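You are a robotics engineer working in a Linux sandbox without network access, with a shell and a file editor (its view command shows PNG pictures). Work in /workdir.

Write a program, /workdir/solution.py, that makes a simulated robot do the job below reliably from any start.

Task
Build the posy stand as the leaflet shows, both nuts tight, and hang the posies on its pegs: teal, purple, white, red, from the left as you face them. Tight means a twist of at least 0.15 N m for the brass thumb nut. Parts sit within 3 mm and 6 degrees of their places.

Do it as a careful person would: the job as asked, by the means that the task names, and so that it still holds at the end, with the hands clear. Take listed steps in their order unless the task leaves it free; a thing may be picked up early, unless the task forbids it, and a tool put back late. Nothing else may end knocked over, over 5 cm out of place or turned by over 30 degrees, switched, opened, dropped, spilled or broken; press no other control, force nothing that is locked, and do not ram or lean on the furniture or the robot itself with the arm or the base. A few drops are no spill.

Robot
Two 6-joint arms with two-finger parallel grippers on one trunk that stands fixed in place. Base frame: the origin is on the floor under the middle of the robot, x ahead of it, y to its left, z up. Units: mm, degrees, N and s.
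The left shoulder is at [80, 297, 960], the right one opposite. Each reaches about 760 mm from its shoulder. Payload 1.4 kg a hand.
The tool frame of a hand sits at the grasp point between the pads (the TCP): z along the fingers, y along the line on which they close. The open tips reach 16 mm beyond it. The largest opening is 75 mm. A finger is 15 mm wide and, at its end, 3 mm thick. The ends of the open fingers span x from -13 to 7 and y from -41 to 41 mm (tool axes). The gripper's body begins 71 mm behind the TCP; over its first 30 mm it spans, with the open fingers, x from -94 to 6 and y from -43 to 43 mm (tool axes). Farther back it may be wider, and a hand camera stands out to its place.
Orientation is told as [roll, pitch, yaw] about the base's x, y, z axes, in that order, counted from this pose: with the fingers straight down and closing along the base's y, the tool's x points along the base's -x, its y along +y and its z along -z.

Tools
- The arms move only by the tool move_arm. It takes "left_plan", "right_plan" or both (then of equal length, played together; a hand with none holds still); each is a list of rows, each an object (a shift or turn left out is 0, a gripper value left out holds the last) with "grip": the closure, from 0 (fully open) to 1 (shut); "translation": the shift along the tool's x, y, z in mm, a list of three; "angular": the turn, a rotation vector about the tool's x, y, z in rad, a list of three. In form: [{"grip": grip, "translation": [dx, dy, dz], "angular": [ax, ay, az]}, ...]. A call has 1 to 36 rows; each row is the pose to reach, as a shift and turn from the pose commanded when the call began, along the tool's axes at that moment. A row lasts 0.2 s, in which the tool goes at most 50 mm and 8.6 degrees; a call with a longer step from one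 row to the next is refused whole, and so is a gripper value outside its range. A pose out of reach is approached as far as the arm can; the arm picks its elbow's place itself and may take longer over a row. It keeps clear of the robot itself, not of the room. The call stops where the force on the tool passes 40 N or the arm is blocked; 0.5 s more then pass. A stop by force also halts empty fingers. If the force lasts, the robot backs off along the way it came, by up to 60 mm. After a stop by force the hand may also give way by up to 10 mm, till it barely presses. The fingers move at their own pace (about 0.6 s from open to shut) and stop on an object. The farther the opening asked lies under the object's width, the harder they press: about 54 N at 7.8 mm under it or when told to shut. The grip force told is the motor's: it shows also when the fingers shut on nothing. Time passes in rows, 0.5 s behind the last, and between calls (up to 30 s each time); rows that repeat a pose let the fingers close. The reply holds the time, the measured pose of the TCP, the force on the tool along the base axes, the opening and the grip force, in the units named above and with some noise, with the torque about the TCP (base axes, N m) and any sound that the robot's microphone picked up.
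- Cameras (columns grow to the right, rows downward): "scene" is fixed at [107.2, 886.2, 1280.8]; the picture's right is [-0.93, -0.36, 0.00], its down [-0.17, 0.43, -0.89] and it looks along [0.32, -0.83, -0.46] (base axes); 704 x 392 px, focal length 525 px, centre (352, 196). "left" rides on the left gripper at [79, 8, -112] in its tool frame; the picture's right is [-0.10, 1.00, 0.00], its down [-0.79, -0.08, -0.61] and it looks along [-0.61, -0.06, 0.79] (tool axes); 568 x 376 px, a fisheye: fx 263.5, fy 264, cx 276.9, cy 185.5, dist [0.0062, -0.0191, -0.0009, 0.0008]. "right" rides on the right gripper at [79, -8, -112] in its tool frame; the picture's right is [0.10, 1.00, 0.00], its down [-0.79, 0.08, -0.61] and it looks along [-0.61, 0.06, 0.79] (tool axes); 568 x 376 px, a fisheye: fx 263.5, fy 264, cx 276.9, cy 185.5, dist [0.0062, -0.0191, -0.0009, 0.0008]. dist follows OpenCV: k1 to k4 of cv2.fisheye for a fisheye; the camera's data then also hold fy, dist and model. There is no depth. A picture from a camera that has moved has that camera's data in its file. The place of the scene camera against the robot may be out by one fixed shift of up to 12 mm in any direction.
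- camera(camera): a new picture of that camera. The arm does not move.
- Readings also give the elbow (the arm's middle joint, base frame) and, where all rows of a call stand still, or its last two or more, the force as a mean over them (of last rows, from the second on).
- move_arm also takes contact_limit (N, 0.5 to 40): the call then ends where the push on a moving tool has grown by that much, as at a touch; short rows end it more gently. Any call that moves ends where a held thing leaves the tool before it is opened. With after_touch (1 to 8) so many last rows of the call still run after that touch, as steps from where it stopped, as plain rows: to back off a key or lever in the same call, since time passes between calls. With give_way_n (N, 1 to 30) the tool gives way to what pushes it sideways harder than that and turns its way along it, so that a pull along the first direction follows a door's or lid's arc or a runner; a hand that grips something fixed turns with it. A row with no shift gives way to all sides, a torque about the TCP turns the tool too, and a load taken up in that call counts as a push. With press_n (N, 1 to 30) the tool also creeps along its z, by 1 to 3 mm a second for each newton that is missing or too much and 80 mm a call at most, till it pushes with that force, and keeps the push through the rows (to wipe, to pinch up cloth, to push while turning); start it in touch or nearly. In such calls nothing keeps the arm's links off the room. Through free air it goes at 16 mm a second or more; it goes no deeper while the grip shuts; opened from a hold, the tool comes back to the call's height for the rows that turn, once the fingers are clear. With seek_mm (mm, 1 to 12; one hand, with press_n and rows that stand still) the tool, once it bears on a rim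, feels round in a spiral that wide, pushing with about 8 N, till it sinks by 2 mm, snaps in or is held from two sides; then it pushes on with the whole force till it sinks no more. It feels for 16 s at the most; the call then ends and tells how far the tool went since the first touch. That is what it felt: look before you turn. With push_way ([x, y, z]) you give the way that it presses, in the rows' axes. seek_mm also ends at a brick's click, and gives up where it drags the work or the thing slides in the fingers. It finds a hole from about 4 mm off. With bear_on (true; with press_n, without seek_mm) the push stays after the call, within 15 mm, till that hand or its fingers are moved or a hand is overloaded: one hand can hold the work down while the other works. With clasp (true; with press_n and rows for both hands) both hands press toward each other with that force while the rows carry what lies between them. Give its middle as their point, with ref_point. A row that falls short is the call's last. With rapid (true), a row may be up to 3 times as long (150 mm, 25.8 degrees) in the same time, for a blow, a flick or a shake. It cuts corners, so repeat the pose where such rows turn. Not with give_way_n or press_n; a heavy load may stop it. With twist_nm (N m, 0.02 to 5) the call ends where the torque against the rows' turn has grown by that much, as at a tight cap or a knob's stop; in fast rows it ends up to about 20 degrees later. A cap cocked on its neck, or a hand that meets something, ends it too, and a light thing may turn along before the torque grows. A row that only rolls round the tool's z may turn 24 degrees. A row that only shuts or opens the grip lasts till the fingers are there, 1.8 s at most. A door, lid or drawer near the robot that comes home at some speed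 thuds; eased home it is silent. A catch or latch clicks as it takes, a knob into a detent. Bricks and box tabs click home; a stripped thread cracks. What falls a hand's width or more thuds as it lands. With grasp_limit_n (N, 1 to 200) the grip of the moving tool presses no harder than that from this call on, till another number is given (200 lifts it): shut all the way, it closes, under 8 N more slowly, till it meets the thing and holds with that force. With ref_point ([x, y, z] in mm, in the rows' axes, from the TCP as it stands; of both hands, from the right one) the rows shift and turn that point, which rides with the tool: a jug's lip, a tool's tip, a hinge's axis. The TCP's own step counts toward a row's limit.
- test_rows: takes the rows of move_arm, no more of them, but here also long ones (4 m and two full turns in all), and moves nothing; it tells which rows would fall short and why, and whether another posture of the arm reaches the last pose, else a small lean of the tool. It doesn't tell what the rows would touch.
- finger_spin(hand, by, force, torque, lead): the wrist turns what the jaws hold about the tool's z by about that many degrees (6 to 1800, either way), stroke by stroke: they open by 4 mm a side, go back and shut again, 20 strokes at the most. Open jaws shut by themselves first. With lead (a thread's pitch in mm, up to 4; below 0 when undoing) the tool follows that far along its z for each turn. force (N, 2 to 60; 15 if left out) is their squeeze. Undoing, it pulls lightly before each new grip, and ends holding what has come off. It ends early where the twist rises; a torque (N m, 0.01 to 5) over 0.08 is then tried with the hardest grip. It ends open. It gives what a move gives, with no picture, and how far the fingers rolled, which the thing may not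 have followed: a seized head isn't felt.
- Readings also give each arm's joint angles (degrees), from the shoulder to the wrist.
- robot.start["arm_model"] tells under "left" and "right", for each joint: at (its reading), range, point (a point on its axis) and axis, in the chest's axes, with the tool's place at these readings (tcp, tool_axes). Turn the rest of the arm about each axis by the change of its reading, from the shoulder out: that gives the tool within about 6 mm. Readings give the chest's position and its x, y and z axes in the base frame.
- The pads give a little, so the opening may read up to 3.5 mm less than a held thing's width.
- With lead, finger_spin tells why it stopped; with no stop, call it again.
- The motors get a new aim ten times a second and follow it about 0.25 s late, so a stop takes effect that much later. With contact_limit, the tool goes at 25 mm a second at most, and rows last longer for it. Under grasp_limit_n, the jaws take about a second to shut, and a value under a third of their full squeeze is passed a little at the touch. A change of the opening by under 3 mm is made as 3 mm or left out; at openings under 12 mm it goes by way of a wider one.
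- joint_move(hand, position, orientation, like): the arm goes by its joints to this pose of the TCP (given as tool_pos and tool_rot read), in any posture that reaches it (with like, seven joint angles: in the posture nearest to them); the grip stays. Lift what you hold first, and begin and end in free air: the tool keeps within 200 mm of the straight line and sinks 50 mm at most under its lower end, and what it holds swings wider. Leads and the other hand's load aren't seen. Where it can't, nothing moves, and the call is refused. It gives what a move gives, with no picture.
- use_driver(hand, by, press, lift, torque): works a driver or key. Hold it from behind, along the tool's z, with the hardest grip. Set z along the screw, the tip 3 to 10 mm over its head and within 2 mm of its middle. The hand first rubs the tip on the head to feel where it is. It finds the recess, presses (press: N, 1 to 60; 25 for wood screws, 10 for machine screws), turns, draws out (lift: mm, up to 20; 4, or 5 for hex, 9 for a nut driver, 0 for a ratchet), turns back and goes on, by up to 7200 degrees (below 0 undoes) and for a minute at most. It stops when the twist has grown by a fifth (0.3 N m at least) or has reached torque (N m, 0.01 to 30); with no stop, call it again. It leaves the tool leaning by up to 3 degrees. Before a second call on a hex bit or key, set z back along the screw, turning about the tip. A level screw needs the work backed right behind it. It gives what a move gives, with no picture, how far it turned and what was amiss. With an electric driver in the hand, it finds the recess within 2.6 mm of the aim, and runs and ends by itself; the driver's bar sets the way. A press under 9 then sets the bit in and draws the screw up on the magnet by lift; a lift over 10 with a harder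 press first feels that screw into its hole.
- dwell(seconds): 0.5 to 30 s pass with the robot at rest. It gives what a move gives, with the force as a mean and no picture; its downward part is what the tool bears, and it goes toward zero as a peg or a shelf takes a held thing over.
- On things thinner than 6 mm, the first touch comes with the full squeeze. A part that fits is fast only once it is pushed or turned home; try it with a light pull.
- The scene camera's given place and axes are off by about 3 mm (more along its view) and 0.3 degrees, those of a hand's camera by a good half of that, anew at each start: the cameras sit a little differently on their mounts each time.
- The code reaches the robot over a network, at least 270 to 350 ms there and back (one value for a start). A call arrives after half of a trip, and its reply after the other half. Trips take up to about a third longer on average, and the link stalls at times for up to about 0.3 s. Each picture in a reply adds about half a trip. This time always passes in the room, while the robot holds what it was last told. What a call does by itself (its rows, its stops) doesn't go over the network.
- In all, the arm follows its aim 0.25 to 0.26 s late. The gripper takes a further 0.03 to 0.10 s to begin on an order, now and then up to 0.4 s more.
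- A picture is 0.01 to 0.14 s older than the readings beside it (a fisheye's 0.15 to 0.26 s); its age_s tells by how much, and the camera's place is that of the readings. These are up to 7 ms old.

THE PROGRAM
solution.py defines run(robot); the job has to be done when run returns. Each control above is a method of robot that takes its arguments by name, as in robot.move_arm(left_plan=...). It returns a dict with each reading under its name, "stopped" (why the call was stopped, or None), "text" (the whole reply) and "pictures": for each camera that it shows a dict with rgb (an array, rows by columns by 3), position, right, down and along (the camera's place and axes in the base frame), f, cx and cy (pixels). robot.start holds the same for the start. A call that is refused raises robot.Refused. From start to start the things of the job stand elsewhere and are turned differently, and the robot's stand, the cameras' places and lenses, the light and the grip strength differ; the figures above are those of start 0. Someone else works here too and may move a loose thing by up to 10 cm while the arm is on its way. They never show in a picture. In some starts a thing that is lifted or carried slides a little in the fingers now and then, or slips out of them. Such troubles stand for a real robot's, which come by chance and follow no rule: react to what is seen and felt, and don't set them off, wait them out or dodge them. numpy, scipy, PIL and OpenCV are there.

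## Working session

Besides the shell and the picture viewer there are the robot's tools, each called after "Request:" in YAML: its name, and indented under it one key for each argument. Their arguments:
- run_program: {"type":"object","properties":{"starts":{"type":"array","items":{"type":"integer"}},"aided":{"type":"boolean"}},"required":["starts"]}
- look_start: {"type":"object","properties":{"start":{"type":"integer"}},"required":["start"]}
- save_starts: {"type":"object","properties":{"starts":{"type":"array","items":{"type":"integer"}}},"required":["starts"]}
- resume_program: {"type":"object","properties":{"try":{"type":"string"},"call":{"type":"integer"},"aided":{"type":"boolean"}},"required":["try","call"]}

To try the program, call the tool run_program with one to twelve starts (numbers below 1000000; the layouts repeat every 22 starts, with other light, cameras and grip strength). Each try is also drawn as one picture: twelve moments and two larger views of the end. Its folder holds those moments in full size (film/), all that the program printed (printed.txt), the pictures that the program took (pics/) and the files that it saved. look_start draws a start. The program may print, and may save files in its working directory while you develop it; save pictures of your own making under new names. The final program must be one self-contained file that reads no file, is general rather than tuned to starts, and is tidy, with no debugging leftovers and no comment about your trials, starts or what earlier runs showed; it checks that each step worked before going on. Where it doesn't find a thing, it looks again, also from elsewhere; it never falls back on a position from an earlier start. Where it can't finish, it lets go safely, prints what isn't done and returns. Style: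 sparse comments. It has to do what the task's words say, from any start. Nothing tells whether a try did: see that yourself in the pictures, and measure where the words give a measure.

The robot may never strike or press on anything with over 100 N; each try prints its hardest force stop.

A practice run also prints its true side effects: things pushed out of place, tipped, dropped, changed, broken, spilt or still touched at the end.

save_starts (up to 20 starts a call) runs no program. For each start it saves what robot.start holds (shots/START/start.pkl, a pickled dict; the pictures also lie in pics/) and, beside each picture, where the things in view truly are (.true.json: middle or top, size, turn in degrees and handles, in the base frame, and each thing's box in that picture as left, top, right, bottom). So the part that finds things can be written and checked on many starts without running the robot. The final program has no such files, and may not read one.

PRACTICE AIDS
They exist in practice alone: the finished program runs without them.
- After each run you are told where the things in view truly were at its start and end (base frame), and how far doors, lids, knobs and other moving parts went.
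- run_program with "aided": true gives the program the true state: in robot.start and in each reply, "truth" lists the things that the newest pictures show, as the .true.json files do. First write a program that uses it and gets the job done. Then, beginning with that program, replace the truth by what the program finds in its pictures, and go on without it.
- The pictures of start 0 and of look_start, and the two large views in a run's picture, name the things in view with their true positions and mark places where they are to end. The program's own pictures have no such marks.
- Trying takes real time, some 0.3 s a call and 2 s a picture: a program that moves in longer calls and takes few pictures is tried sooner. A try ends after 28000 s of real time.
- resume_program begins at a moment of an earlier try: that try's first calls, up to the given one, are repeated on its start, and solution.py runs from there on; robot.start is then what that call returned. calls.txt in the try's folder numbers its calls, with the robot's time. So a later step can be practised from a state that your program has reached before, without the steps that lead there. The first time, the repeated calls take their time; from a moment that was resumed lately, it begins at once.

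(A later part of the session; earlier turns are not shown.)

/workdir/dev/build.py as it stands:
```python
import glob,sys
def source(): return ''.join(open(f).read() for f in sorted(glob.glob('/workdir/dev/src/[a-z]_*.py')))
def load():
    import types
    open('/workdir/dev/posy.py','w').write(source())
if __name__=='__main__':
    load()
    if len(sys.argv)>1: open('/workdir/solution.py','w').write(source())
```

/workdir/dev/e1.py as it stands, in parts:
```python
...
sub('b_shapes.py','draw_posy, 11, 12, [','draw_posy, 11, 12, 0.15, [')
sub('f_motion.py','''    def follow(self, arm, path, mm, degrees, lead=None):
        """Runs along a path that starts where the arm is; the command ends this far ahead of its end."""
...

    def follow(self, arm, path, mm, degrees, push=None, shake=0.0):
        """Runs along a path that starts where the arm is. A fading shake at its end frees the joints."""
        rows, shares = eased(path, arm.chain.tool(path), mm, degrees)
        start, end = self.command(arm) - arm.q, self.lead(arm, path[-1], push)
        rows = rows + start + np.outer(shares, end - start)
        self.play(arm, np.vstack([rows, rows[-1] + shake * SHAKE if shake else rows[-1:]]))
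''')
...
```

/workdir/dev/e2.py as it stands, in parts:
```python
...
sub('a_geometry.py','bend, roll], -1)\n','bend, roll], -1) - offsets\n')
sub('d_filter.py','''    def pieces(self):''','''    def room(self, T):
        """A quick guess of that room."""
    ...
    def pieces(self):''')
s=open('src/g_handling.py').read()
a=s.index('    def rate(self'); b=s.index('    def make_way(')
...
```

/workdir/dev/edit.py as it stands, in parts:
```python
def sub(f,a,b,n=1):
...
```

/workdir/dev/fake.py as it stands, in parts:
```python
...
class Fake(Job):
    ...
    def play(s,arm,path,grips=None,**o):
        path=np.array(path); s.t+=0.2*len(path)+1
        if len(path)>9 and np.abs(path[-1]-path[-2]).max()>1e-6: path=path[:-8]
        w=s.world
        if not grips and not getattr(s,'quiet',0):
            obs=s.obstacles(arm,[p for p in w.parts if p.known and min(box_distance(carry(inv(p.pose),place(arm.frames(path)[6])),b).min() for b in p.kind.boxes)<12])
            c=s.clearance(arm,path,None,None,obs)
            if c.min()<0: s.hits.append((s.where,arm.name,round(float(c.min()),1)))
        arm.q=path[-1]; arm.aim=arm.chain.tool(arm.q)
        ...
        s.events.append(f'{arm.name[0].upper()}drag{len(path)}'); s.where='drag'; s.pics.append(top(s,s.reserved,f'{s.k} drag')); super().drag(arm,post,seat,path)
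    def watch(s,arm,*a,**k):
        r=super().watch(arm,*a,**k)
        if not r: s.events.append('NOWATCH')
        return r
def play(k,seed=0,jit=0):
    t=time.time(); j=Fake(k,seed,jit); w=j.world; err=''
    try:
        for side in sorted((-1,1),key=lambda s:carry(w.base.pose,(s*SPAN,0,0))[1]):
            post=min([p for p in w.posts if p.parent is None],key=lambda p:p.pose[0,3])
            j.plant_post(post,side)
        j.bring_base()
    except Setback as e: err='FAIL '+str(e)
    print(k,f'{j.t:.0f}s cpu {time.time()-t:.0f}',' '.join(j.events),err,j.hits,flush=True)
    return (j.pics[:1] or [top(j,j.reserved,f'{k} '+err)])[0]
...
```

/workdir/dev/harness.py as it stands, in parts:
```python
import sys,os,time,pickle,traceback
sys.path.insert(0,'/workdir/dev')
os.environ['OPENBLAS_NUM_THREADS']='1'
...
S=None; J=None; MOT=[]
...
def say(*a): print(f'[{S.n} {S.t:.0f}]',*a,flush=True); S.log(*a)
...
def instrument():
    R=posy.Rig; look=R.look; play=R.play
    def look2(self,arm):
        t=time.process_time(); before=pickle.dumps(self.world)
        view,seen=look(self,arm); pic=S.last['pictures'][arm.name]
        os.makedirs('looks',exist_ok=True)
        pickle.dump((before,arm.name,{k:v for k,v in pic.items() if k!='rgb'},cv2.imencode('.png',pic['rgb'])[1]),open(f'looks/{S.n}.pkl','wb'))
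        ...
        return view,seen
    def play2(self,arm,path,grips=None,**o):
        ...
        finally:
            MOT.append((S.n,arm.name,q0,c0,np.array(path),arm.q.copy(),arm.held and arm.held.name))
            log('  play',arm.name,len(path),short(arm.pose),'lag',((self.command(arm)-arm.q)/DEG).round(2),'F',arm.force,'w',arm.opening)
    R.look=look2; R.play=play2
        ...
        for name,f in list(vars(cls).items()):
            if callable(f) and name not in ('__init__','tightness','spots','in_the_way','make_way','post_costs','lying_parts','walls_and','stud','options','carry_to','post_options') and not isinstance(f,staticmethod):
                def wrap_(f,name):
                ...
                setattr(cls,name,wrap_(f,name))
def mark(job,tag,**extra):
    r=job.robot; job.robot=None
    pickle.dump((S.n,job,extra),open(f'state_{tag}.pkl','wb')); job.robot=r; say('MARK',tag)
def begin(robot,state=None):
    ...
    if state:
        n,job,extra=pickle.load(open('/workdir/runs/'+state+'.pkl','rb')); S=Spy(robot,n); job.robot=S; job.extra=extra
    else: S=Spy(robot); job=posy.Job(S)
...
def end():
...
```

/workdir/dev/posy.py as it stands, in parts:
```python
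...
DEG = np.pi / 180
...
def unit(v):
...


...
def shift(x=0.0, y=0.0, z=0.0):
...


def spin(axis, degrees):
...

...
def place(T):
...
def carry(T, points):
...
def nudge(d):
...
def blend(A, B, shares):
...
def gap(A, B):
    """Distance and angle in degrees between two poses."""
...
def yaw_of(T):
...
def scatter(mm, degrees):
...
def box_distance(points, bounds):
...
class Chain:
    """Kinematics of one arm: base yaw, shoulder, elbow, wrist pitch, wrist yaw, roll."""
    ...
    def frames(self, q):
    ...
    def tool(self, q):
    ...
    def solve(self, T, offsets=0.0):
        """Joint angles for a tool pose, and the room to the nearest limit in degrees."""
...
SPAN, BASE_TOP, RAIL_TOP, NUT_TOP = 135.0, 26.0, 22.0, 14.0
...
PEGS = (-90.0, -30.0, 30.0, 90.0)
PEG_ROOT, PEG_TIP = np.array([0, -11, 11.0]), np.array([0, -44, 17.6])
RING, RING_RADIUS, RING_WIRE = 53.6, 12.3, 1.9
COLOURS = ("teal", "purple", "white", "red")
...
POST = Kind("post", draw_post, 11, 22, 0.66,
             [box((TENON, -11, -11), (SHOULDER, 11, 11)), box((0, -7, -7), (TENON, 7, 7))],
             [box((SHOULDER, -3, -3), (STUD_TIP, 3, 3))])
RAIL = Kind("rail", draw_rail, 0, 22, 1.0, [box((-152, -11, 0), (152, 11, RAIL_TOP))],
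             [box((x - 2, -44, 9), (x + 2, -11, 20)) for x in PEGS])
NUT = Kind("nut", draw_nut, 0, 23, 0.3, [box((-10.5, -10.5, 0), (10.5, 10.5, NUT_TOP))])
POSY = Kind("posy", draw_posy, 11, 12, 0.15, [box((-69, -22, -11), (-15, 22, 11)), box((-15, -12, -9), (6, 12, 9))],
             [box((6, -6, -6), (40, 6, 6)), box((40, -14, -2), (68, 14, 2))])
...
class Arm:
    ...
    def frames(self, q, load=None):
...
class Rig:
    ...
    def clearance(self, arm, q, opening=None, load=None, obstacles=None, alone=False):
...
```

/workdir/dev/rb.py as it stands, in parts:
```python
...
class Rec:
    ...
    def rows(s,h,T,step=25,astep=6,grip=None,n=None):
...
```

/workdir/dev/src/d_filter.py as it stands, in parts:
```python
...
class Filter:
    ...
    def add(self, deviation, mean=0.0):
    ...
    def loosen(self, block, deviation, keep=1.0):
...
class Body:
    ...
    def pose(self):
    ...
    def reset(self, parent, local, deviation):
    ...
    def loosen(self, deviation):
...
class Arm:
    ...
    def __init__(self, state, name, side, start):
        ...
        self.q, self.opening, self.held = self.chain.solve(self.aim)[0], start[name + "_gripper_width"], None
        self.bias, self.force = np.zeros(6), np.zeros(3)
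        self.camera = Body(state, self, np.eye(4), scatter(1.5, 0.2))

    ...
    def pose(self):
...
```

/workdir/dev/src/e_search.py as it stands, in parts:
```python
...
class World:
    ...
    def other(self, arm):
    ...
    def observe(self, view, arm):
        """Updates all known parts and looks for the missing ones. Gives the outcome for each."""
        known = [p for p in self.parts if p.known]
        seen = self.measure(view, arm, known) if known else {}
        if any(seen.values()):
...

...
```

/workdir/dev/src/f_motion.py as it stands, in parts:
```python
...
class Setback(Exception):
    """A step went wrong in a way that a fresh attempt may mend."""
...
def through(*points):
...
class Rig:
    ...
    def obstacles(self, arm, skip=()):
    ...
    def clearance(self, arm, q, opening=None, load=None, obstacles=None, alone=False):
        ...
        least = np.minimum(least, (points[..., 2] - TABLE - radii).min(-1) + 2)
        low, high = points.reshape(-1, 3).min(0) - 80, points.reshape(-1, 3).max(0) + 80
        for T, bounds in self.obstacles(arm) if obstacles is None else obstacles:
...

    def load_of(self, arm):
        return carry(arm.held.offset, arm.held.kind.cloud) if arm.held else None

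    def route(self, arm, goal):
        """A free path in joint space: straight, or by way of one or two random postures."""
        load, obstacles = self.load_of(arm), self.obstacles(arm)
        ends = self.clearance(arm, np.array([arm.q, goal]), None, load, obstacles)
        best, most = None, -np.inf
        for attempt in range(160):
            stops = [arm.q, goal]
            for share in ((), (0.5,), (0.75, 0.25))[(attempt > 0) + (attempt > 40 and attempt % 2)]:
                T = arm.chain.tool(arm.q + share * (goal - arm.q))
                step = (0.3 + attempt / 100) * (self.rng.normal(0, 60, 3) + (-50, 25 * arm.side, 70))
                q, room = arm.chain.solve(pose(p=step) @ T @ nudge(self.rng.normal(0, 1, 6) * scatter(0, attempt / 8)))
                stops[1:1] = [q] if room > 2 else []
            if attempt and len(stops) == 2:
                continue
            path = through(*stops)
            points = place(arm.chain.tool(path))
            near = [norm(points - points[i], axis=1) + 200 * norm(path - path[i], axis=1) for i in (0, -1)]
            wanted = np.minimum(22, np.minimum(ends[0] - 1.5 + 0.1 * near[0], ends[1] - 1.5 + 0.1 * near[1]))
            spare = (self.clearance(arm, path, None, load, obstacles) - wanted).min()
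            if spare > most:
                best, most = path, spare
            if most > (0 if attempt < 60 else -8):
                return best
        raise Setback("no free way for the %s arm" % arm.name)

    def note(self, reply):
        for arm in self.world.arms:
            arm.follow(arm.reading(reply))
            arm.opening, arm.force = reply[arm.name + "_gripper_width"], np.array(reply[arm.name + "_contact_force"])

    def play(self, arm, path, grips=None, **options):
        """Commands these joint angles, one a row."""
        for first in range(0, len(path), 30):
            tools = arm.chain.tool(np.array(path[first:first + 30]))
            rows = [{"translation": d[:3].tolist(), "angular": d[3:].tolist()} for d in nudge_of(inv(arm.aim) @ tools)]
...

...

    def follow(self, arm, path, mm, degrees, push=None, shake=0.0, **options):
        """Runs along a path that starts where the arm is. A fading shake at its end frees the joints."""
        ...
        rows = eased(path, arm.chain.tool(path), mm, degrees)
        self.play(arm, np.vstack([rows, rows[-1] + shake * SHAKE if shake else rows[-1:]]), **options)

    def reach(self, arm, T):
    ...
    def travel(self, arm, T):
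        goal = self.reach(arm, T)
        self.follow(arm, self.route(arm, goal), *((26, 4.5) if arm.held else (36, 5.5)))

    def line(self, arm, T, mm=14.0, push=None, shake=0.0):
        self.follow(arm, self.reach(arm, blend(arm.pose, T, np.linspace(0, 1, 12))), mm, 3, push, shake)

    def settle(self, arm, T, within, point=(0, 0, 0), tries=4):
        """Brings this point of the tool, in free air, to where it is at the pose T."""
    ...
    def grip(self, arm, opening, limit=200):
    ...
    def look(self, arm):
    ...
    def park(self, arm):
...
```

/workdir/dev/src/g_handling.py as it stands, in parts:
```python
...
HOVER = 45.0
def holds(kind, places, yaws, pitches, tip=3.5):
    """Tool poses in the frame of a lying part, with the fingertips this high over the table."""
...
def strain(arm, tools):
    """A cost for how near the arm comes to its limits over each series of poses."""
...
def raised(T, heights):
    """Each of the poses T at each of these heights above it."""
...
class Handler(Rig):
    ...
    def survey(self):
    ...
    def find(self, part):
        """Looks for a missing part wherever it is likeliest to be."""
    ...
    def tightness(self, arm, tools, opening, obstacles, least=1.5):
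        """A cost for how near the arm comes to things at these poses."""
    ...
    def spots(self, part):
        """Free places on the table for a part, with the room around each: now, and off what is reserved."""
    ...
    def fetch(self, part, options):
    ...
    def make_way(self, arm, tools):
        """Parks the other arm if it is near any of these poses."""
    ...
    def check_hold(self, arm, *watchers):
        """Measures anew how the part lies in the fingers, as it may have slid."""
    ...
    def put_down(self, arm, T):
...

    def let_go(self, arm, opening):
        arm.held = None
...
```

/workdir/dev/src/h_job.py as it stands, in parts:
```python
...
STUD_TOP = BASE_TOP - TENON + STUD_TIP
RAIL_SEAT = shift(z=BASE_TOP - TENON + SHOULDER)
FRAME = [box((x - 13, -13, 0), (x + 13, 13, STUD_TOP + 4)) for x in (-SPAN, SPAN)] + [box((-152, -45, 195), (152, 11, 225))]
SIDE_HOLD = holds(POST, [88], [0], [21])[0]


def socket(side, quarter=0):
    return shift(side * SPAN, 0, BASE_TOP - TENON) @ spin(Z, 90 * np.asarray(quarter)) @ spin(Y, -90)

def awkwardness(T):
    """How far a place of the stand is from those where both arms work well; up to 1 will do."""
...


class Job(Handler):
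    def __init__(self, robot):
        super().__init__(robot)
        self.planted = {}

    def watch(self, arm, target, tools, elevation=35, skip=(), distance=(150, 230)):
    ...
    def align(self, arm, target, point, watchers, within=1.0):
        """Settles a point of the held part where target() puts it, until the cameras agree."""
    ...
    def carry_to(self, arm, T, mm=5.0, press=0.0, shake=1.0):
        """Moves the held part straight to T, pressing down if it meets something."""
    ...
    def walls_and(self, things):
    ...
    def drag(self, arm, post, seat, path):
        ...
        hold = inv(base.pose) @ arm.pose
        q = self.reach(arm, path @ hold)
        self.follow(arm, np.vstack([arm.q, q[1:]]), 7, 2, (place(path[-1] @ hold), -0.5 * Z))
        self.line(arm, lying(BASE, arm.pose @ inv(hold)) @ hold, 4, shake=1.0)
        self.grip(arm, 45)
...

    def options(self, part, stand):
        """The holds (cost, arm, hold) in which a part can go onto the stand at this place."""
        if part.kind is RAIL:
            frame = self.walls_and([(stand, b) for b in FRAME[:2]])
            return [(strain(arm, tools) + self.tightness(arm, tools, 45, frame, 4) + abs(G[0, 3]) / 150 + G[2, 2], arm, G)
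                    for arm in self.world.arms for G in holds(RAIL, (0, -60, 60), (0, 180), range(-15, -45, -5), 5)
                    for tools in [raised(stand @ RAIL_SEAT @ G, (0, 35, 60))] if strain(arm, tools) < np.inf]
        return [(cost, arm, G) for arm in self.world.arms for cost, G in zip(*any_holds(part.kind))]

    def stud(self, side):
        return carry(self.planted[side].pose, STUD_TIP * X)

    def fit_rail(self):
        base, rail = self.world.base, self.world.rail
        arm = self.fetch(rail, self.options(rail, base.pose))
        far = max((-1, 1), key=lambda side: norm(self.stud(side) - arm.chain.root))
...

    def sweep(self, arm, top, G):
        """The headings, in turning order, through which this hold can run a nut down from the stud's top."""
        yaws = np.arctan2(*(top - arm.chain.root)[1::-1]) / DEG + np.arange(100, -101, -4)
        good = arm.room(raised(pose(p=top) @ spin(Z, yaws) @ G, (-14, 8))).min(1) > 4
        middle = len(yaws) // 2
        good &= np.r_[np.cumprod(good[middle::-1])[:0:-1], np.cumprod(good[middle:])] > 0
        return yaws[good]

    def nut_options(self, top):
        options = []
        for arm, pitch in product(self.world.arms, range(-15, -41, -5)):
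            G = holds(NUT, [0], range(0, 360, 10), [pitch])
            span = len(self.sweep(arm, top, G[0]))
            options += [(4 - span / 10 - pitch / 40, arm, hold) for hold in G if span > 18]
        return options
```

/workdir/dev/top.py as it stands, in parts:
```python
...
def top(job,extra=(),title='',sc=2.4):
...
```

```bash
cd /workdir/dev; export OMP_NUM_THREADS=1 OPENBLAS_NUM_THREADS=1; head -4 ../runs/027_start4/printed.txt | cut -c1-260
cat > /tmp/e.py <<'E'
import sys; sys.path.insert(0,'/workdir/dev')
from edit import sub
sub('d_filter.py','self.bias, self.force = np.zeros(6), np.zeros(3)','self.bias, self.twist = np.zeros(6), 0.0')
sub('f_motion.py','''arm.opening, arm.force = reply[arm.name + "_gripper_width"], np.array(reply[arm.name + "_contact_force"])''',
 '''arm.opening, arm.twist = reply[arm.name + "_gripper_width"], reply[arm.name + "_ft_torque"][2]''')
sub('f_motion.py','''        for first in range(0, len(path), 30):
            tools = arm.chain.tool(np.array(path[first:first + 30]))''','''        for first in range(0, len(path), 36):
            tools = arm.chain.tool(np.array(path[first:first + 36]))''')
sub('f_motion.py','def follow(self, arm, path, mm, degrees, push=None, shake=0.0, **options):','def follow(self, arm, path, mm, degrees, push=None, shake=0.0):')
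sub('f_motion.py','if shake else rows[-1:]]), **options)','if shake else rows[-1:]]))')
sub('f_motion.py','''    def line(self, arm, T, mm=14.0, push=None, shake=0.0):''','''    def curve(self, arm, tools, mm, degrees, push=None, shake=0.0):
        """Runs through tool poses, the first of which is about where the tool is."""
        self.follow(arm, np.vstack([arm.q, self.reach(arm, tools)[1:]]), mm, degrees, push, shake)

    def line(self, arm, T, mm=14.0, push=None, shake=0.0):''')
sub('e_search.py','''        known = [p for p in self.parts if p.known]
''','''        known = [p for p in self.parts if p.known and (self.base.known or p.parent is not self.base)]
''')
s=open('/workdir/dev/src/h_job.py').read()
s=s.replace('''        q = self.reach(arm, path @ hold)
        self.follow(arm, np.vstack([arm.q, q[1:]]), 7, 2, (place(path[-1] @ hold), -0.5 * Z))
''','''        self.curve(arm, path @ hold, 7, 2, (place(path[-1] @ hold), -0.5 * Z))
''')
a=s.index('    def options(self, part, stand):'); b=s.index('    def stud(self')
s=s[:a]+'''    def options(self, part, stand):
        """The holds (cost, arm, hold) in which a part can go onto the stand at this place."""
        if part.kind is RAIL:
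            return self.rail_options(stand)
        if part.kind is POSY:
            return self.posy_options(stand, PEGS[COLOURS.index(part.name)])
        return [o for side in (-1, 1) for o in self.nut_options(carry(stand, (side * SPAN, 0, STUD_TOP)))]

    def rail_options(self, stand):
        frame = self.walls_and([(stand, b) for b in FRAME[:2]])
        return [(strain(arm, tools) + self.tightness(arm, tools, 45, frame, 4) + abs(G[0, 3]) / 150 + G[2, 2], arm, G)
                for arm in self.world.arms for G in holds(RAIL, (0, -60, 60), (0, 180), range(-15, -45, -5), 5)
                for tools in [raised(stand @ RAIL_SEAT @ G, (0, 35, 60))] if strain(arm, tools) < np.inf]

'''+s[b:]
s=s[:s.index('    def sweep(self')]+'''    def sweep(self, arm, top, G):
        """The headings, in turning order, through which this hold can run a nut down from the stud's top."""
        yaws = np.arctan2(*(top - arm.chain.root)[1::-1]) / DEG + np.arange(100, -101, -4)
        good = arm.room(raised(pose(p=top) @ spin(Z, yaws) @ G, (-14, 10))).min(1) > 5
        middle = len(yaws) // 2
        return yaws[np.r_[np.cumprod(good[middle::-1])[:0:-1], np.cumprod(good[middle:])] > 0]

    def nut_options(self, top, headings=range(0, 360, 10)):
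        options = []
        for arm, pitch in product(self.world.arms, range(-15, -41, -5)):
            span = len(self.sweep(arm, top, holds(NUT, [0], [0], [pitch])[0]))
            options += [(3.5 - span / 10 - pitch / 30, arm, G) for G in holds(NUT, [0], headings, [pitch]) if span > 15]
        return options

    def start_nut(self, nut, side):
        """Slips a nut over a stud, down to where the thread begins."""
        base = self.world.base
        arm = self.fetch(nut, self.nut_options(self.stud(side)))
        heading = yaw_of(inv(nut.offset) @ spin(Y, 180))
        yaws = self.sweep(arm, self.stud(side), spin(Z, -heading) @ inv(nut.offset))
        if len(yaws) < 8:
            raise Setback("the nut lies askew in the fingers")

        def above(height, share=0.3):
            return pose(p=self.stud(side) + height * Z) @ spin(Z, yaws[int(share * len(yaws))] - heading)

        self.make_way(arm, np.array([above(22), above(0, 0.8)]) @ inv(nut.offset))
        self.travel(arm, above(22, 0.8) @ inv(nut.offset))
        self.check_hold(arm)
        for attempt in range(8):
            share = (0.3, 0.7)[attempt % 2]
            self.line(arm, above(9, share) @ inv(nut.offset))
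            self.align(arm, lambda: above(4, share), (0, 0, 0), (), 0.8)
            self.carry_to(arm, shift(*self.rng.normal(0, 0.25 * attempt, 2)) @ above(-7, share), 2, 0.7)
            if nut.pose[2, 3] - self.stud(side)[2] < -4.5:
                break
        else:
            raise Setback("the nut won't go onto the stud")
        self.line(arm, arm.pose, shake=1.0)
        self.let_go(arm, 40)
        nut.reset(base, inv(base.pose) @ above(-7), scatter((0.6, 0.6, 1), 1))
        self.started[side] = nut
        self.line(arm, shift(z=25) @ arm.pose)

    def tighten(self, nut, side):
        """Runs a nut down in a light grip, which slips at the seat, and then draws it up."""
        base, rail = self.world.base, self.world.rail
        _, arm, G = min(self.nut_options(self.stud(side), [0]), key=lambda o: o[0], default=(0, None, 0))
        if not arm:
            raise Setback("the nut is out of reach")
        yaws = self.sweep(arm, self.stud(side), G)

        def tools(yaw):
            return pose(p=place(nut.pose)) @ spin(Z, yaw) @ G

        def height():
            return nut.pose[2, 3] - carry(rail.pose, (side * SPAN, 0, RAIL_TOP))[2]

        def measure():
            base.loosen(scatter((1.5, 1.5, 0), (0, 0, 0.5)))
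            nut.loosen(scatter((0.1, 0.1, 0.6), 0))
            self.expect(arm, nut)

        self.park(self.world.other(arm))
        self.grip(arm, 40)
        self.travel(arm, shift(z=22) @ tools(yaws[0]))
        measure()
        self.settle(arm, tools(yaws[0]), 1.2, tries=2)
        twists = []
        for stroke in range(int(3600 / np.ptp(yaws))):
            self.pinch(arm, nut, 20)
            self.curve(arm, tools(yaws), 20, 7, (place(nut.pose), -1.0 * Z * (height() > 4.5)))
            twists.append(arm.twist)
            friction = min(np.median(twists), 0.12)
            nut.local = shift(z=-np.clip(height(), 0, np.ptp(yaws) / 360)) @ nut.local
            self.grip(arm, 40)
            self.curve(arm, tools(yaws[::-1]), 24, 7.5, shake=1.0)
            bound = twists[-1] > friction + 0.1
            if bound or stroke % 3 == 2:
                measure()
            if norm(place(arm.pose - tools(yaws[0]))) > 1.8:
                self.settle(arm, tools(yaws[0]), 1.5, tries=2)
            if (height() < 1.5 if bound else height() < 0.2 and stroke % 3 == 2) and \\
                    self.draw_up(arm, nut, tools(yaws[0] - np.arange(8, 65, 7)), friction):
                self.tight.add(nut)
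                break
        self.line(arm, shift(z=25) @ arm.pose)
        base.loosen(scatter((4, 4, 0), (0, 0, 1.5)))
        measure()
        if nut not in self.tight:
            raise Setback("the nut doesn't get tight")

    def pinch(self, arm, nut, force):
        self.grip(arm, 0, force)
        if abs(arm.opening - NUT.width + 1) > 3.5:
            raise Setback("missed the nut on its stud")

    def draw_up(self, arm, nut, tools, friction):
        """Turns in small steps with the hardest grip until the twist is well over what is asked."""
        start = arm.pose
        self.pinch(arm, nut, 200)
        for T in tools:
            self.line(arm, T)
            if arm.twist > friction + TWIST:
                break
        tight = arm.twist > friction + TWIST
        self.grip(arm, 44)
        if not tight:
            self.curve(arm, blend(arm.pose, start, np.linspace(0, 1, 8)), 20, 7, shake=1.0)
        return tight

    def posy_costs(self, arm, G, stand, peg):
        """What it takes to hang a posy with this hold, for each of the SKEWS."""
        tools = stand @ RAIL_SEAT @ np.stack([hook(peg, out, 6, SKEWS) for out in (0, 30, 60)], 1) @ G
        frame = self.walls_and([(stand, b) for b in FRAME[:2] + [RAIL.solids[0] + place(RAIL_SEAT)]])
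        return [cost + abs(skew) / 15 + (cost < np.inf and self.tightness(arm, T, 30, frame, 4))
                for cost, skew, T in zip(strain(arm, tools), SKEWS, tools)]

    def posy_options(self, stand, peg):
        return [(min(self.posy_costs(arm, G, stand, peg)), arm, G)
                for arm in self.world.arms for G in holds(POSY, [19], [0], range(-10, 26, 5))]

    def hang(self, posy, peg):
        base, rail = self.world.base, self.world.rail
        arm = self.fetch(posy, self.posy_options(base.pose, peg))
        skew = SKEWS[np.argmin(self.posy_costs(arm, inv(posy.offset), base.pose, peg))]

        def before(out, rise=6):
            return rail.pose @ hook(peg, out, rise, skew)

        tools = np.array([before(0), before(55), before(30)]) @ inv(posy.offset)
        self.make_way(arm, tools)
        self.travel(arm, tools[1])
        watchers = self.watch(arm, carry(before(35), RING * X), tools, 25, [posy, rail], (170, 280))
        self.check_hold(arm, *watchers)
        self.align(arm, lambda: before(30), RING * X, watchers, 2.0)
        self.carry_to(arm, before(0), 5)
        self.settle(arm, before(0, 1) @ inv(posy.offset), 1.2, carry(posy.offset, RING * X), 2)
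        self.let_go(arm, 30)
        posy.reset(base, RAIL_SEAT @ hook(peg), twists(shift(RING)) * scatter((1, 1, 4), (12, 4, 2)))
        self.line(arm, before(55, 1) @ inv(before(0, 1)) @ arm.pose)
        self.expect(arm, posy)

    def expect(self, arm, part):
        """Makes sure that a fitted part is in its place on the stand."""
        if not self.look(arm)[1].get(part):
            self.doubtful.add(part)

    def loose(self, parts):
        return [p for p in parts if p.parent is not self.world.base]

    def next_step(self):
        """The first step of the leaflet that isn't done yet, with its arguments."""
        world, base = self.world, self.world.base
        for side in sorted((-1, 1), key=lambda s: carry(base.pose, s * SPAN * X)[1]):
            if side not in self.planted:
                return self.plant_post, min(self.loose(world.posts), key=lambda p: p.pose[0, 3]), side
        if self.loose([world.rail]):
            return (self.bring_base,) if awkwardness(base.pose) > 1.3 else (self.fit_rail,)
        for side in (1, -1):
            if side not in self.started:
                return self.start_nut, min(self.loose(world.nuts), key=lambda p: p.pose[1, 3]), side
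            if self.started[side] not in self.tight:
                return self.tighten, self.started[side], side
        for posy, peg in zip(world.posies, PEGS):
            if self.loose([posy]):
                return self.hang, posy, peg
        return None

    def recover(self):
        """Backs off and lays down whatever the hands hold."""
        for arm in self.world.arms:
            if arm.held:
                self.lay_aside(arm)

    def work(self):
        self.survey()
        self.finish()

    def finish(self):
        for setbacks in range(25):
            try:
                self.recover()
                while True:
                    for part in self.world.parts:
                        self.find(part)
                    step = self.next_step()
                    if not step:
                        return
                    step[0](*step[1:])
            except Setback as setback:
                print("Setback:", setback)


def run(robot):
    job = Job(robot)
    job.work()
'''
s=s.replace('''        self.planted = {}
''','''        self.planted, self.started, self.tight, self.doubtful = {}, {}, set(), set()
''')
s=s.replace('''SIDE_HOLD = holds(POST, [88], [0], [21])[0]
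''','''SIDE_HOLD = holds(POST, [88], [0], [21])[0]
SKEWS = np.array([0, -8, 8, -16, 16, -24, 24])
TWIST = 0.32
''')
s=s.replace('''def awkwardness(T):''','''def hook(peg, out=0.0, rise=0.0, skew=0.0):
    """Where a posy hangs in the rail's frame, drawn out along its peg and lifted."""
    ring = peg * X + (PEG_ROOT + PEG_TIP) / 2 + out * unit(PEG_TIP - PEG_ROOT) + (rise - RING_RADIUS + RING_WIRE + 2) * Z
    return pose(p=ring) @ spin(Z, 90 + skew) @ spin(Y, -90) @ shift(-RING)


def awkwardness(T):''')
open('/workdir/dev/src/h_job.py','w').write(s)
sub('g_handling.py','''    def let_go(self, arm, opening):''','''    def lay_aside(self, arm):
        """Puts the held part on the nearest free place that the hand can get to."""
        part = arm.held
        poses, room, _ = self.spots(part)
        distance, angle = gap(part.pose, poses)
        tools = raised(poses @ inv(part.offset), (0, 20, HOVER))
        costs = strain(arm, tools) - room / 40 + distance / 300 + angle / 200
        for i in np.argsort(costs)[:200]:
            if costs[i] + self.tightness(arm, tools[i], part.kind.width + 12, self.obstacles(arm), -3) < np.inf:
                return self.put_down(arm, poses[i])
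        raise Setback("no place to put the %s down" % part.name)

    def let_go(self, arm, opening):''')
E
python3 /tmp/e.py; python3 build.py
python3 - <<'E'
s=open('/workdir/dev/harness.py').read()
s=s.replace("'F',arm.force,","'F',S.last.get(arm.name+'_contact_force'),'T',arm.twist,")
s=s.replace("'options','carry_to','post_options')","'options','carry_to','post_options','posy_costs','posy_options','nut_options','rail_options','sweep','loose','next_step','pinch','seize','fetch','make_ready','find','finish','recover')")
s=s.replace("job.robot=S; job.extra=extra","job.robot=S; job.extra=extra; upgrade(job)")
s+='''
def upgrade(job):
    for k,v in dict(started={},tight=set(),doubtful=set()).items(): vars(job).setdefault(k,v)
    for a in job.world.arms: vars(a).setdefault('twist',0)
def go(robot,state=None,until=None):
    job=begin(robot,state); ns=job.next_step; names=[]
    def next_step():
        step=type(job).next_step(job); name=step[0].__name__ if step else 'done'
        del job.next_step; mark(job,f'{S.n}',quiet=True); job.next_step=next_step
        say('STEP',name,*[getattr(x,'name',x) for x in (step or [0])[1:]])
        return None if name==until else step
    job.next_step=next_step
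    try: job.finish() if state else job.work()
    except Setback as e: say('FAILED',e)
    finally: end()
'''
s=s.replace("def mark(job,tag,**extra):","def mark(job,tag,quiet=False,**extra):").replace("job.robot=r; say('MARK',tag)","job.robot=r; quiet or say('MARK',tag)")
open('/workdir/dev/harness.py','w').write(s)
s=open('/workdir/dev/fake.py').read()
a=s.index('        for side in sorted((-1,1)'); b=s.index('    except Setback as e: err')
s=s[:a]+'''        j.finish()
        if j.next_step(): err='FAIL'
'''+s[b:]
s=s.replace("    def watch(s,arm,","""    def tighten(s,nut,side):
        _,arm,G=min(s.nut_options(s.stud(side),[0]),key=lambda o:o[0]); s.events.append(f'{arm.name[0].upper()}turn{np.ptp(s.sweep(arm,s.stud(side),G)):.0f}'); s.where='tighten'
        s.park(s.world.other(arm)); s.travel(arm,shift(z=22)@pose(p=place(nut.pose))@spin(Z,s.sweep(arm,s.stud(side),G)[0])@G); s.tight.add(nut)
    def recover(s):
        s.n=getattr(s,'n',0)+1
        if s.n>4: raise KeyboardInterrupt
        super().recover()
    def watch(s,arm,""").replace("except Setback as e: err='FAIL '+str(e)","except (Setback,KeyboardInterrupt) as e: err='FAIL '+str(e)")
s=s.replace("    t=time.time(); j=Fake(k,seed,jit);","    t=time.time(); j=Fake(k,seed,jit); posy.print=lambda *a: j.events.append('<'+str(a[1])+'>');")
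s=s.replace("if c.min()<0:","if c.min()<0 and s.where!='drag':")
open('/workdir/dev/fake.py','w').write(s)
E
timeout 550 python3 fake.py "[4,9,0,14]"
```

```text
[358 1039] 70 69.8 [0.0, -0.04, -0.02] [0.01, -0.04, -0.05] 58.7 [ 0.1  0.1 -0.6  0.3  0.3 -0.2] [('base', [432.0, 58.0], -83.0), ('post', [448.0, -76.0], -85.0), ('post', [414.0, 192.0], -174.0), ('nut', [447.0, -76.0], -49.0)]
[361 1043] 65 65.4 [0.03, -0.02, 0.05] [0.02, -0.04, 0.05] 59.2 [ 0.2 -0.4  0.1 -0.1 -0.5  0.5] [('base', [432.0, 58.0], -83.0), ('post', [448.0, -76.0], -86.0), ('post', [415.0, 192.0], -174.0), ('nut', [448.0, -76.0], -49.0)]
[364 1047] 60 61.7 [-0.08, 0.04, 0.23] [-0.05, 0.04, 0.18] 59.1 [ 0.2  0.  -0.6  0.4 -1.   1.5] [('base', [432.0, 58.0], -83.0), ('post', [448.0, -76.0], -86.0), ('post', [416.0, 192.0], -174.0), ('nut', [447.0, -76.0], -50.0)]
[367 1051] 55 57.3 [-0.15, 0.02, 0.34] [-0.08, 0.02, 0.3] 59.0 [ 0.3  0.  -0.6  0.3 -1.3  2.1] [('base', [432.0, 58.0], -83.0), ('post', [447.0, -76.0], -86.0), ('post', [417.0, 192.0], -174.0), ('nut', [447.0, -77.0], -54.0)]
4 434s cpu 69 Lpost Lpost Lpost Lpost Lrail Rdrag31 Lrail Rnut Rturn136 Lnut <no free way for the left arm> Lnut <no free way for the left arm> Lnut <no free way for the left arm> Lnut <no free way for the left arm> FAIL  []
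9 701s cpu 83 Lpost Lpost Ldrag31 Lrail Rnut Rturn136 Lnut Lturn160 Rteal Rteal Rpurple Rwhite Rwhite Rred Rred  []
14 536s cpu 63 Lpost Lpost Lpost Lpost Lrail Rdrag19 Ldrag9 Rdrag5 Lrail Lnut Rturn128 <can't get at the nut> <can't get at the nut> <can't get at the nut> <can't get at the nut> FAIL  []
0 781s cpu 122 Lpost Lpost Lpost Lpost Lrail Ldrag31 Lrail Rnut Rturn136 Lnut Lturn152 Rteal Rteal <no free way for the right arm> Lteal Rpurple Lwhite <no free way for the left arm> Lwhite Rred <no free way for the left arm> Rred <no free way for the left arm> FAIL  [('pick teal', 'left', -0.0)]
```

```bash
cd /workdir/dev; export OMP_NUM_THREADS=1 OPENBLAS_NUM_THREADS=1
cat > t10.py <<'E'
from fake import *
import traceback
def dbg(k):
    j=Fake(k,k); w=j.world; n=0
    for i in range(40):
        try:
            j.recover(); j.n=0
            step=j.next_step()
            if not step: break
            step[0](*step[1:])
        except Setback as e:
            tb=traceback.extract_tb(e.__traceback__); fr=e.__traceback__
            while fr.tb_next: fr=fr.tb_next
            L=fr.tb_frame.f_locals; print(k,e,[f.name for f in tb][1:],j.events[-3:])
            if 'goal' in L:
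                arm=L['arm']; o=w.other(arm); b=L['best']
                print('  from',short(arm.pose),'to',short(arm.frames(L['goal'])[6]),'other',short(o.pose),'ends',L['ends'],'most',L['most'])
                print('  best',j.clearance(arm,b,None,L['load'])[::4].round(),'alone',j.clearance(arm,b,None,L['load'],None,True)[::4].round())
            else: print('  ',L['part'].name,place(L['part'].pose),'base',short(w.base.pose@spin(Y,180)),[(round(c,1),a.name) for c,a,G in L['options'][::36]])
            cv2.imwrite(f'/workdir/view/f{k}.png',top(j,j.reserved,str(k))); n+=1
            if n>1: break
def short(T): return str(np.r_[place(T),Rotation.from_matrix((T@spin(Y,180))[:3,:3]).as_euler('xyz',degrees=True)].round())
if __name__=='__main__':
    from multiprocessing import Pool
    with Pool(2) as P: P.map(dbg,eval(sys.argv[1]),1)
E
timeout 550 python3 t10.py "[4,0,14]"
```

```text
0 no free way for the right arm ['hang', 'travel', 'route'] ['Lturn152', 'Rteal', 'Rteal']
  from [ 490. -222.  806.   -0.   25.  -84.] to [325. 147. 931.  -0. -65.  24.] other [ 270.  390. 1010.    0.  -10.   20.] ends [33.54 13.14] most -17.369031791034306
  best [34. 31.  5. 31. 47. 43. 39. 19. 27. 49. 43. 26. 32. 32. 45. 52. 40. 25.  9. 20. 29. 30. 29. 26. 21. 13.] alone [34. 31.  5. 31. 47. 43. 39. 19. 27. 49. 43. 26. 32. 32. 45. 52. 40. 25.  9. 20. 29. 30. 29. 26. 21. 13.]
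0 no free way for the left arm ['hang', 'fetch', 'pick', 'pick', 'travel', 'route'] ['Lteal', 'Rpurple', 'Lwhite']
  from [ 375.  254. 1030.  -31.  -40.  -28.] to [320. -82. 805.   0.   5.   3.] other [ 270. -390. 1010.   -0.  -10.  -20.] ends [45.29  3.56] most -13.186711812698531
  best [45. 33. 24. 18. 21. 28. 28. 25. 31. 40. 48. 50. 56. 60. 60. 52. 43. 35. 35. 46. 25.  8.  6.  4.] alone [45. 33. 24. 18. 21. 28. 28. 25. 31. 40. 48. 50. 56. 60. 60. 52. 43. 35. 35. 46. 25.  8.  6.  4.]
```

```bash
cd /workdir/dev; export OMP_NUM_THREADS=1 OPENBLAS_NUM_THREADS=1
cat > /tmp/e.py <<'E'
s=open('/workdir/dev/src/f_motion.py').read()
a=s.index('        low, high = points.reshape(-1, 3).min(0) - 80'); b=s.index('    def load_of(')
s=s[:a]+'''        low, high = (points - radii[:, None]).min(1) - 35, (points + radii[:, None]).max(1) + 35
        for T, bounds in self.obstacles(arm) if obstacles is None else obstacles:
            middle, half = carry(T, bounds.mean(0)), np.abs(T[:3, :3]) @ np.ptp(bounds, axis=0) / 2
            near = ((middle + half > low) & (middle - half < high)).all(1)
            if near.any():
                gaps = box_distance((points[near] - place(T)) @ T[:3, :3], bounds) - radii
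                least[near] = np.minimum(least[near], gaps.min(1))
        return least

'''+s[b:]
a=s.index('    def route(self'); b=s.index('    def note(self')
s=s[:a]+'''    def route(self, arm, goal):
        """Bends the straight path in joint space until it is free. Gives it and the clearance that it lacks."""
        load, obstacles, rng = self.load_of(arm), self.obstacles(arm), self.rng
        ends = self.clearance(arm, np.array([arm.q, goal]), None, load, obstacles)

        def rated(stops):
            path = through(*stops)
            points = place(arm.chain.tool(path))
            near = [norm(points - points[i], axis=1) + 200 * norm(path - path[i], axis=1) for i in (0, -1)]
            wanted = np.minimum(22, np.minimum(ends[0] + 0.1 * near[0], ends[1] + 0.1 * near[1]) - 1.5)
            clear = self.clearance(arm, path, None, load, obstacles)
            lack = np.maximum(wanted - clear, 0)
            return SimpleNamespace(stops=stops, path=path, lack=lack.max(), cost=lack @ lack + 2 * len(path),
                                   free=np.all(clear > np.minimum(0.4 * wanted, wanted - 1)))

        best = now = straight = rated(arm.q + np.outer([0, 0.15, 0.4, 0.6, 0.85, 1], goal - arm.q))
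        for attempt in range(600):
            if best.free and best.lack <= attempt / 25:
                return best.path, best.lack
            now = straight if attempt % 120 == 0 else now
            first, last = np.sort(rng.integers(1, 5, 2))
            stops, size = now.stops.copy(), rng.uniform(0.1, 1) * min(1.5, 0.3 + now.lack / 25)
            step = size * (rng.normal(0, 55, 3) + (-35, 0, 35))
            turn = nudge(size * rng.normal(0, 1, 6) * scatter(0, 14))
            stops[first:last + 1], room = arm.chain.solve(pose(p=step) @ arm.chain.tool(stops[first:last + 1]) @ turn)
            if room.min() > -15:
                stops[1:-1] = np.clip(stops[1:-1], Chain.LOW + DEG, Chain.HIGH - DEG)
                now = min(now, rated(stops), key=lambda r: r.cost)
                best = min(best, now, key=lambda r: (not r.free, r.cost))
        raise Setback("no free way for the %s arm" % arm.name)

'''+s[b:]
s=s.replace('''        goal = self.reach(arm, T)
        self.follow(arm, self.route(arm, goal), *((26, 4.5) if arm.held else (36, 5.5)))
''','''        path, lack = self.route(arm, self.reach(arm, T))
        self.follow(arm, path, *np.array((26, 4.5) if arm.held else (36, 5.5)) / (1 + lack / 10))
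''')
open('/workdir/dev/src/f_motion.py','w').write(s)
s=open('/workdir/dev/t10.py').read()
s=s.replace("b=L['best']","b=L['best'].path").replace("L['most']","L['best'].lack").replace("            if n>1: break","            if n>1: break\n    print(k,f'{j.t:.0f}s cpu {time.process_time()-t0:.0f}',' '.join(j.events),j.hits,flush=True)").replace("j=Fake(k,k);","t0=time.process_time(); seed=int((sys.argv+[0])[2]); j=Fake(k,k+seed,3*bool(seed));")
open('/workdir/dev/t10.py','w').write(s)
E
python3 /tmp/e.py; python3 build.py; grep -n "clearance(" src/*.py | cut -c1-140; (timeout 1500 python3 t10.py "range(22)" > /tmp/t10.txt 2>&1 &) ; sleep 560; cut -c1-250 /tmp/t10.txt
```

```text
src/f_motion.py:62:    def clearance(self, arm, q, opening=None, load=None, obstacles=None, alone=False):
src/f_motion.py:84:        ends = self.clearance(arm, np.array([arm.q, goal]), None, load, obstacles)
src/f_motion.py:91:            clear = self.clearance(arm, path, None, load, obstacles)
src/f_motion.py:216:            free = self.clearance(arm, q[chosen], None, self.load_of(arm), obstacles) > 22
src/g_handling.py:113:        clear = self.clearance(arm, q, opening, None, obstacles, True).min() - least
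src/g_handling.py:210:        opening = next(width + extra for extra in (22, 16, 12, 9) if extra == 9 or self.clearance(
1 can't get at the nut ['start_nut', 'fetch', 'make_ready', 'plan'] ['Lrail', 'Rnut', 'Rturn136']
   nut [184. -80. 740.] base [425.  71. 740.  -0.  -0. -83.] [(0.1, 'left'), (0.3, 'left'), (0.3, 'left'), (0.5, 'left'), (0.8, 'left'), (0.9, 'left')]
1 can't get at the nut ['start_nut', 'fetch', 'make_ready', 'plan'] ['Lrail', 'Rnut', 'Rturn136']
   nut [184. -80. 740.] base [425.  71. 740.  -0.  -0. -83.] [(0.1, 'left'), (0.3, 'left'), (0.3, 'left'), (0.5, 'left'), (0.8, 'left'), (0.9, 'left')]
1 360s cpu 25 Lpost Lpost Lpost Rdrag31 Lrail Rnut Rturn136 []
0 913s cpu 54 Lpost Lpost Lpost Lpost Lrail Ldrag31 Lrail Rnut Rturn136 Lnut Lturn152 Rteal Lteal Rpurple Lwhite Rred Rred []
2 958s cpu 45 Lpost Rpost Lpost Lpost Lrail Ldrag15 Rdrag10 Rdrag8 Lrail Rnut Rturn132 Lnut Lturn152 Rteal Rteal Rpurple Rwhite Rred Rred [('pick teal', 'right', -0.8)]
4 865s cpu 44 Lpost Lpost Lpost Lpost Lrail Rdrag31 Lrail Rnut Rturn136 Lnut Lturn152 Rteal Rteal Rpurple Rwhite Rred Rred []
3 no free way for the right arm ['start_nut', 'fetch', 'pick', 'pick', 'travel', 'route'] ['Ldrag31', 'Lrail', 'Rnut']
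  from [ 307. -100. 1030.  -10.  -32.   51.] to [367. -37. 805.  -0. -30. -20.] other [ 270.  390. 1010.    0.  -10.   20.] ends [271.62   7.17] most 9.634024318509809
  best [272. 291.  31. 298. 290.  26.  28.  32.  55.  29.  10.  -2.] alone [272. 291.  31. 298. 290.  26.  28.  32.  55.  29.  10.  -2.]
3 869s cpu 68 Lpost Lpost Lpost Lrail Ldrag31 Lrail Rnut Rnut Rturn128 Lnut Lturn152 Rteal Lteal Rpurple Rwhite Rred Rred [('pick teal', 'left', -0.0)]
5 691s cpu 42 Lpost Lpost Lpost Lrail Rnut Rturn136 Lnut Lturn144 Rteal Rpurple Rwhite Rred []
6 no free way for the right arm ['start_nut', 'fetch', 'pick', 'pick', 'travel', 'route'] ['Ldrag31', 'Lrail', 'Rnut']
  from [ 286.  -88. 1034.  -21.  -20.   53.] to [345.  97. 805.  -0. -35. -30.] other [ 270.  390. 1010.    0.  -10.   20.] ends [269.92   7.59] most 8.70285453574906
  best [270.  28.  28.  35.  69.  51.  45.  40.  45.  51.  51.  37.  30.  19.  11.   9.] alone [270.  28.  28.  35.  69.  51.  45.  40.  45.  51.  51.  37.  30.  19.  11.   9.]
6 can't get at the white ['hang', 'fetch', 'make_ready', 'plan'] ['Rteal', 'Rteal', 'Rpurple']
   white [ 380. -117.  751.] base [424.  78. 740.   0.  -0. -83.] [(np.float64(inf), 'left')]
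6 730s cpu 72 Lpost Lpost Lpost Lpost Lrail Ldrag31 Lrail Rnut Rnut Rturn136 Lnut Lturn152 Rteal Rteal Rpurple []
7 1024s cpu 49 Lpost Lpost Lpost Lpost Lrail Ldrag15 Rdrag17 Lrail Rnut Rturn128 Lnut Lturn160 Rteal Lteal Rpurple Lwhite Rred Rred []
8 928s cpu 43 Lpost Lpost Lpost Lrail Rdrag14 Rdrag7 Ldrag8 Ldrag5 Lrail Rnut Rturn112 Lnut Lturn160 Rteal Rteal Rpurple Rwhite Rred []
9 768s cpu 42 Lpost Lpost Ldrag31 Lrail Rnut Rturn136 Lnut Lturn160 Rteal Lteal Rpurple Rwhite Rwhite Rred Rred [('pick teal', 'left', -0.0)]
11 876s cpu 47 Lpost Lpost Lpost Lpost Lrail Ldrag31 Lrail Rnut Rturn120 Lnut Lturn160 Rteal Rteal Rpurple Rwhite Rwhite Rred Rred []
10 1075s cpu 70 Lpost Lpost Lpost Lpost Lrail Lnut Lnut Ldrag18 Rdrag9 Rdrag6 Lrail Rnut Rturn128 Lnut Lturn160 Rteal Lteal Rpurple Rwhite Rred Rred [('pick teal', 'left', -0.9)]
12 can't get at the nut ['start_nut', 'fetch', 'make_ready', 'plan'] ['Lrail', 'Rnut', 'Rturn136']
   nut [191.  56. 740.] base [429.  90. 740.   0.  -0. -81.] [(0.1, 'left'), (0.1, 'left'), (0.2, 'left'), (0.4, 'left'), (0.8, 'left'), (0.9, 'left')]
12 can't get at the nut ['start_nut', 'fetch', 'make_ready', 'plan'] ['Lrail', 'Rnut', 'Rturn136']
   nut [191.  56. 740.] base [429.  90. 740.   0.  -0. -81.] [(0.1, 'left'), (0.1, 'left'), (0.2, 'left'), (0.4, 'left'), (0.8, 'left'), (0.9, 'left')]
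12 390s cpu 26 Lpost Lpost Lpost Lpost Ldrag31 Lrail Rnut Rturn136 []
14 can't get at the nut ['start_nut', 'fetch', 'make_ready', 'plan'] ['Lrail', 'Lnut', 'Rturn128']
   nut [205. 136. 740.] base [427.  80. 740.   0.  -0. -82.] [(0.1, 'left'), (0.3, 'left'), (0.3, 'left'), (0.5, 'left'), (0.8, 'left'), (0.9, 'left')]
14 can't get at the nut ['start_nut', 'fetch', 'make_ready', 'plan'] ['Lrail', 'Lnut', 'Rturn128']
   nut [205. 136. 740.] base [427.  80. 740.   0.  -0. -82.] [(0.1, 'left'), (0.3, 'left'), (0.3, 'left'), (0.5, 'left'), (0.8, 'left'), (0.9, 'left')]
14 539s cpu 34 Lpost Lpost Lpost Lpost Lrail Rdrag18 Ldrag11 Ldrag4 Lrail Lnut Rturn128 []
13 810s cpu 48 Lpost Lpost Lpost Lpost Lrail Ldrag31 Lrail Lnut Lturn112 Lnut Lturn152 Rteal Rpurple Lwhite Rred Rred []
15 1006s cpu 55 Lpost Lpost Lpost Lpost Lrail Ldrag16 Rdrag9 Rdrag8 Lrail Rnut Rturn136 Lnut Lturn156 Rteal Lteal Rpurple Rwhite Rred Rred [('pick teal', 'left', -0.0)]
16 926s cpu 70 Lpost Lpost Lpost Lpost Lrail Rdrag31 Lrail Rnut Rturn136 Lnut Lturn152 Rteal Rteal Rpurple Rwhite Rred Rred []
18 906s cpu 44 Lpost Lpost Lpost Lpost Lrail Ldrag31 Lrail Rnut Rturn128 Lnut Lturn160 Rteal Lteal Rpurple Rwhite Rred Rred []
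17 1027s cpu 69 Lpost Lpost Lpost Lpost Rrail Lnut Ldrag18 Rdrag14 Lrail Rnut Rturn136 Lnut Lturn152 Rteal Lteal Rpurple Rwhite Rwhite Rred Rred []
20 781s cpu 39 Lpost Lpost Lpost Lrail Ldrag31 Lrail Rnut Rturn136 Lnut Lturn152 Rteal Rteal Rpurple Rwhite Rred []
19 901s cpu 48 Lpost Lpost Lpost Lpost Lrail Rdrag31 Lrail Rnut Rturn136 Lnut Lturn152 Rteal Lteal Rpurple Rwhite Rred Rred []
```

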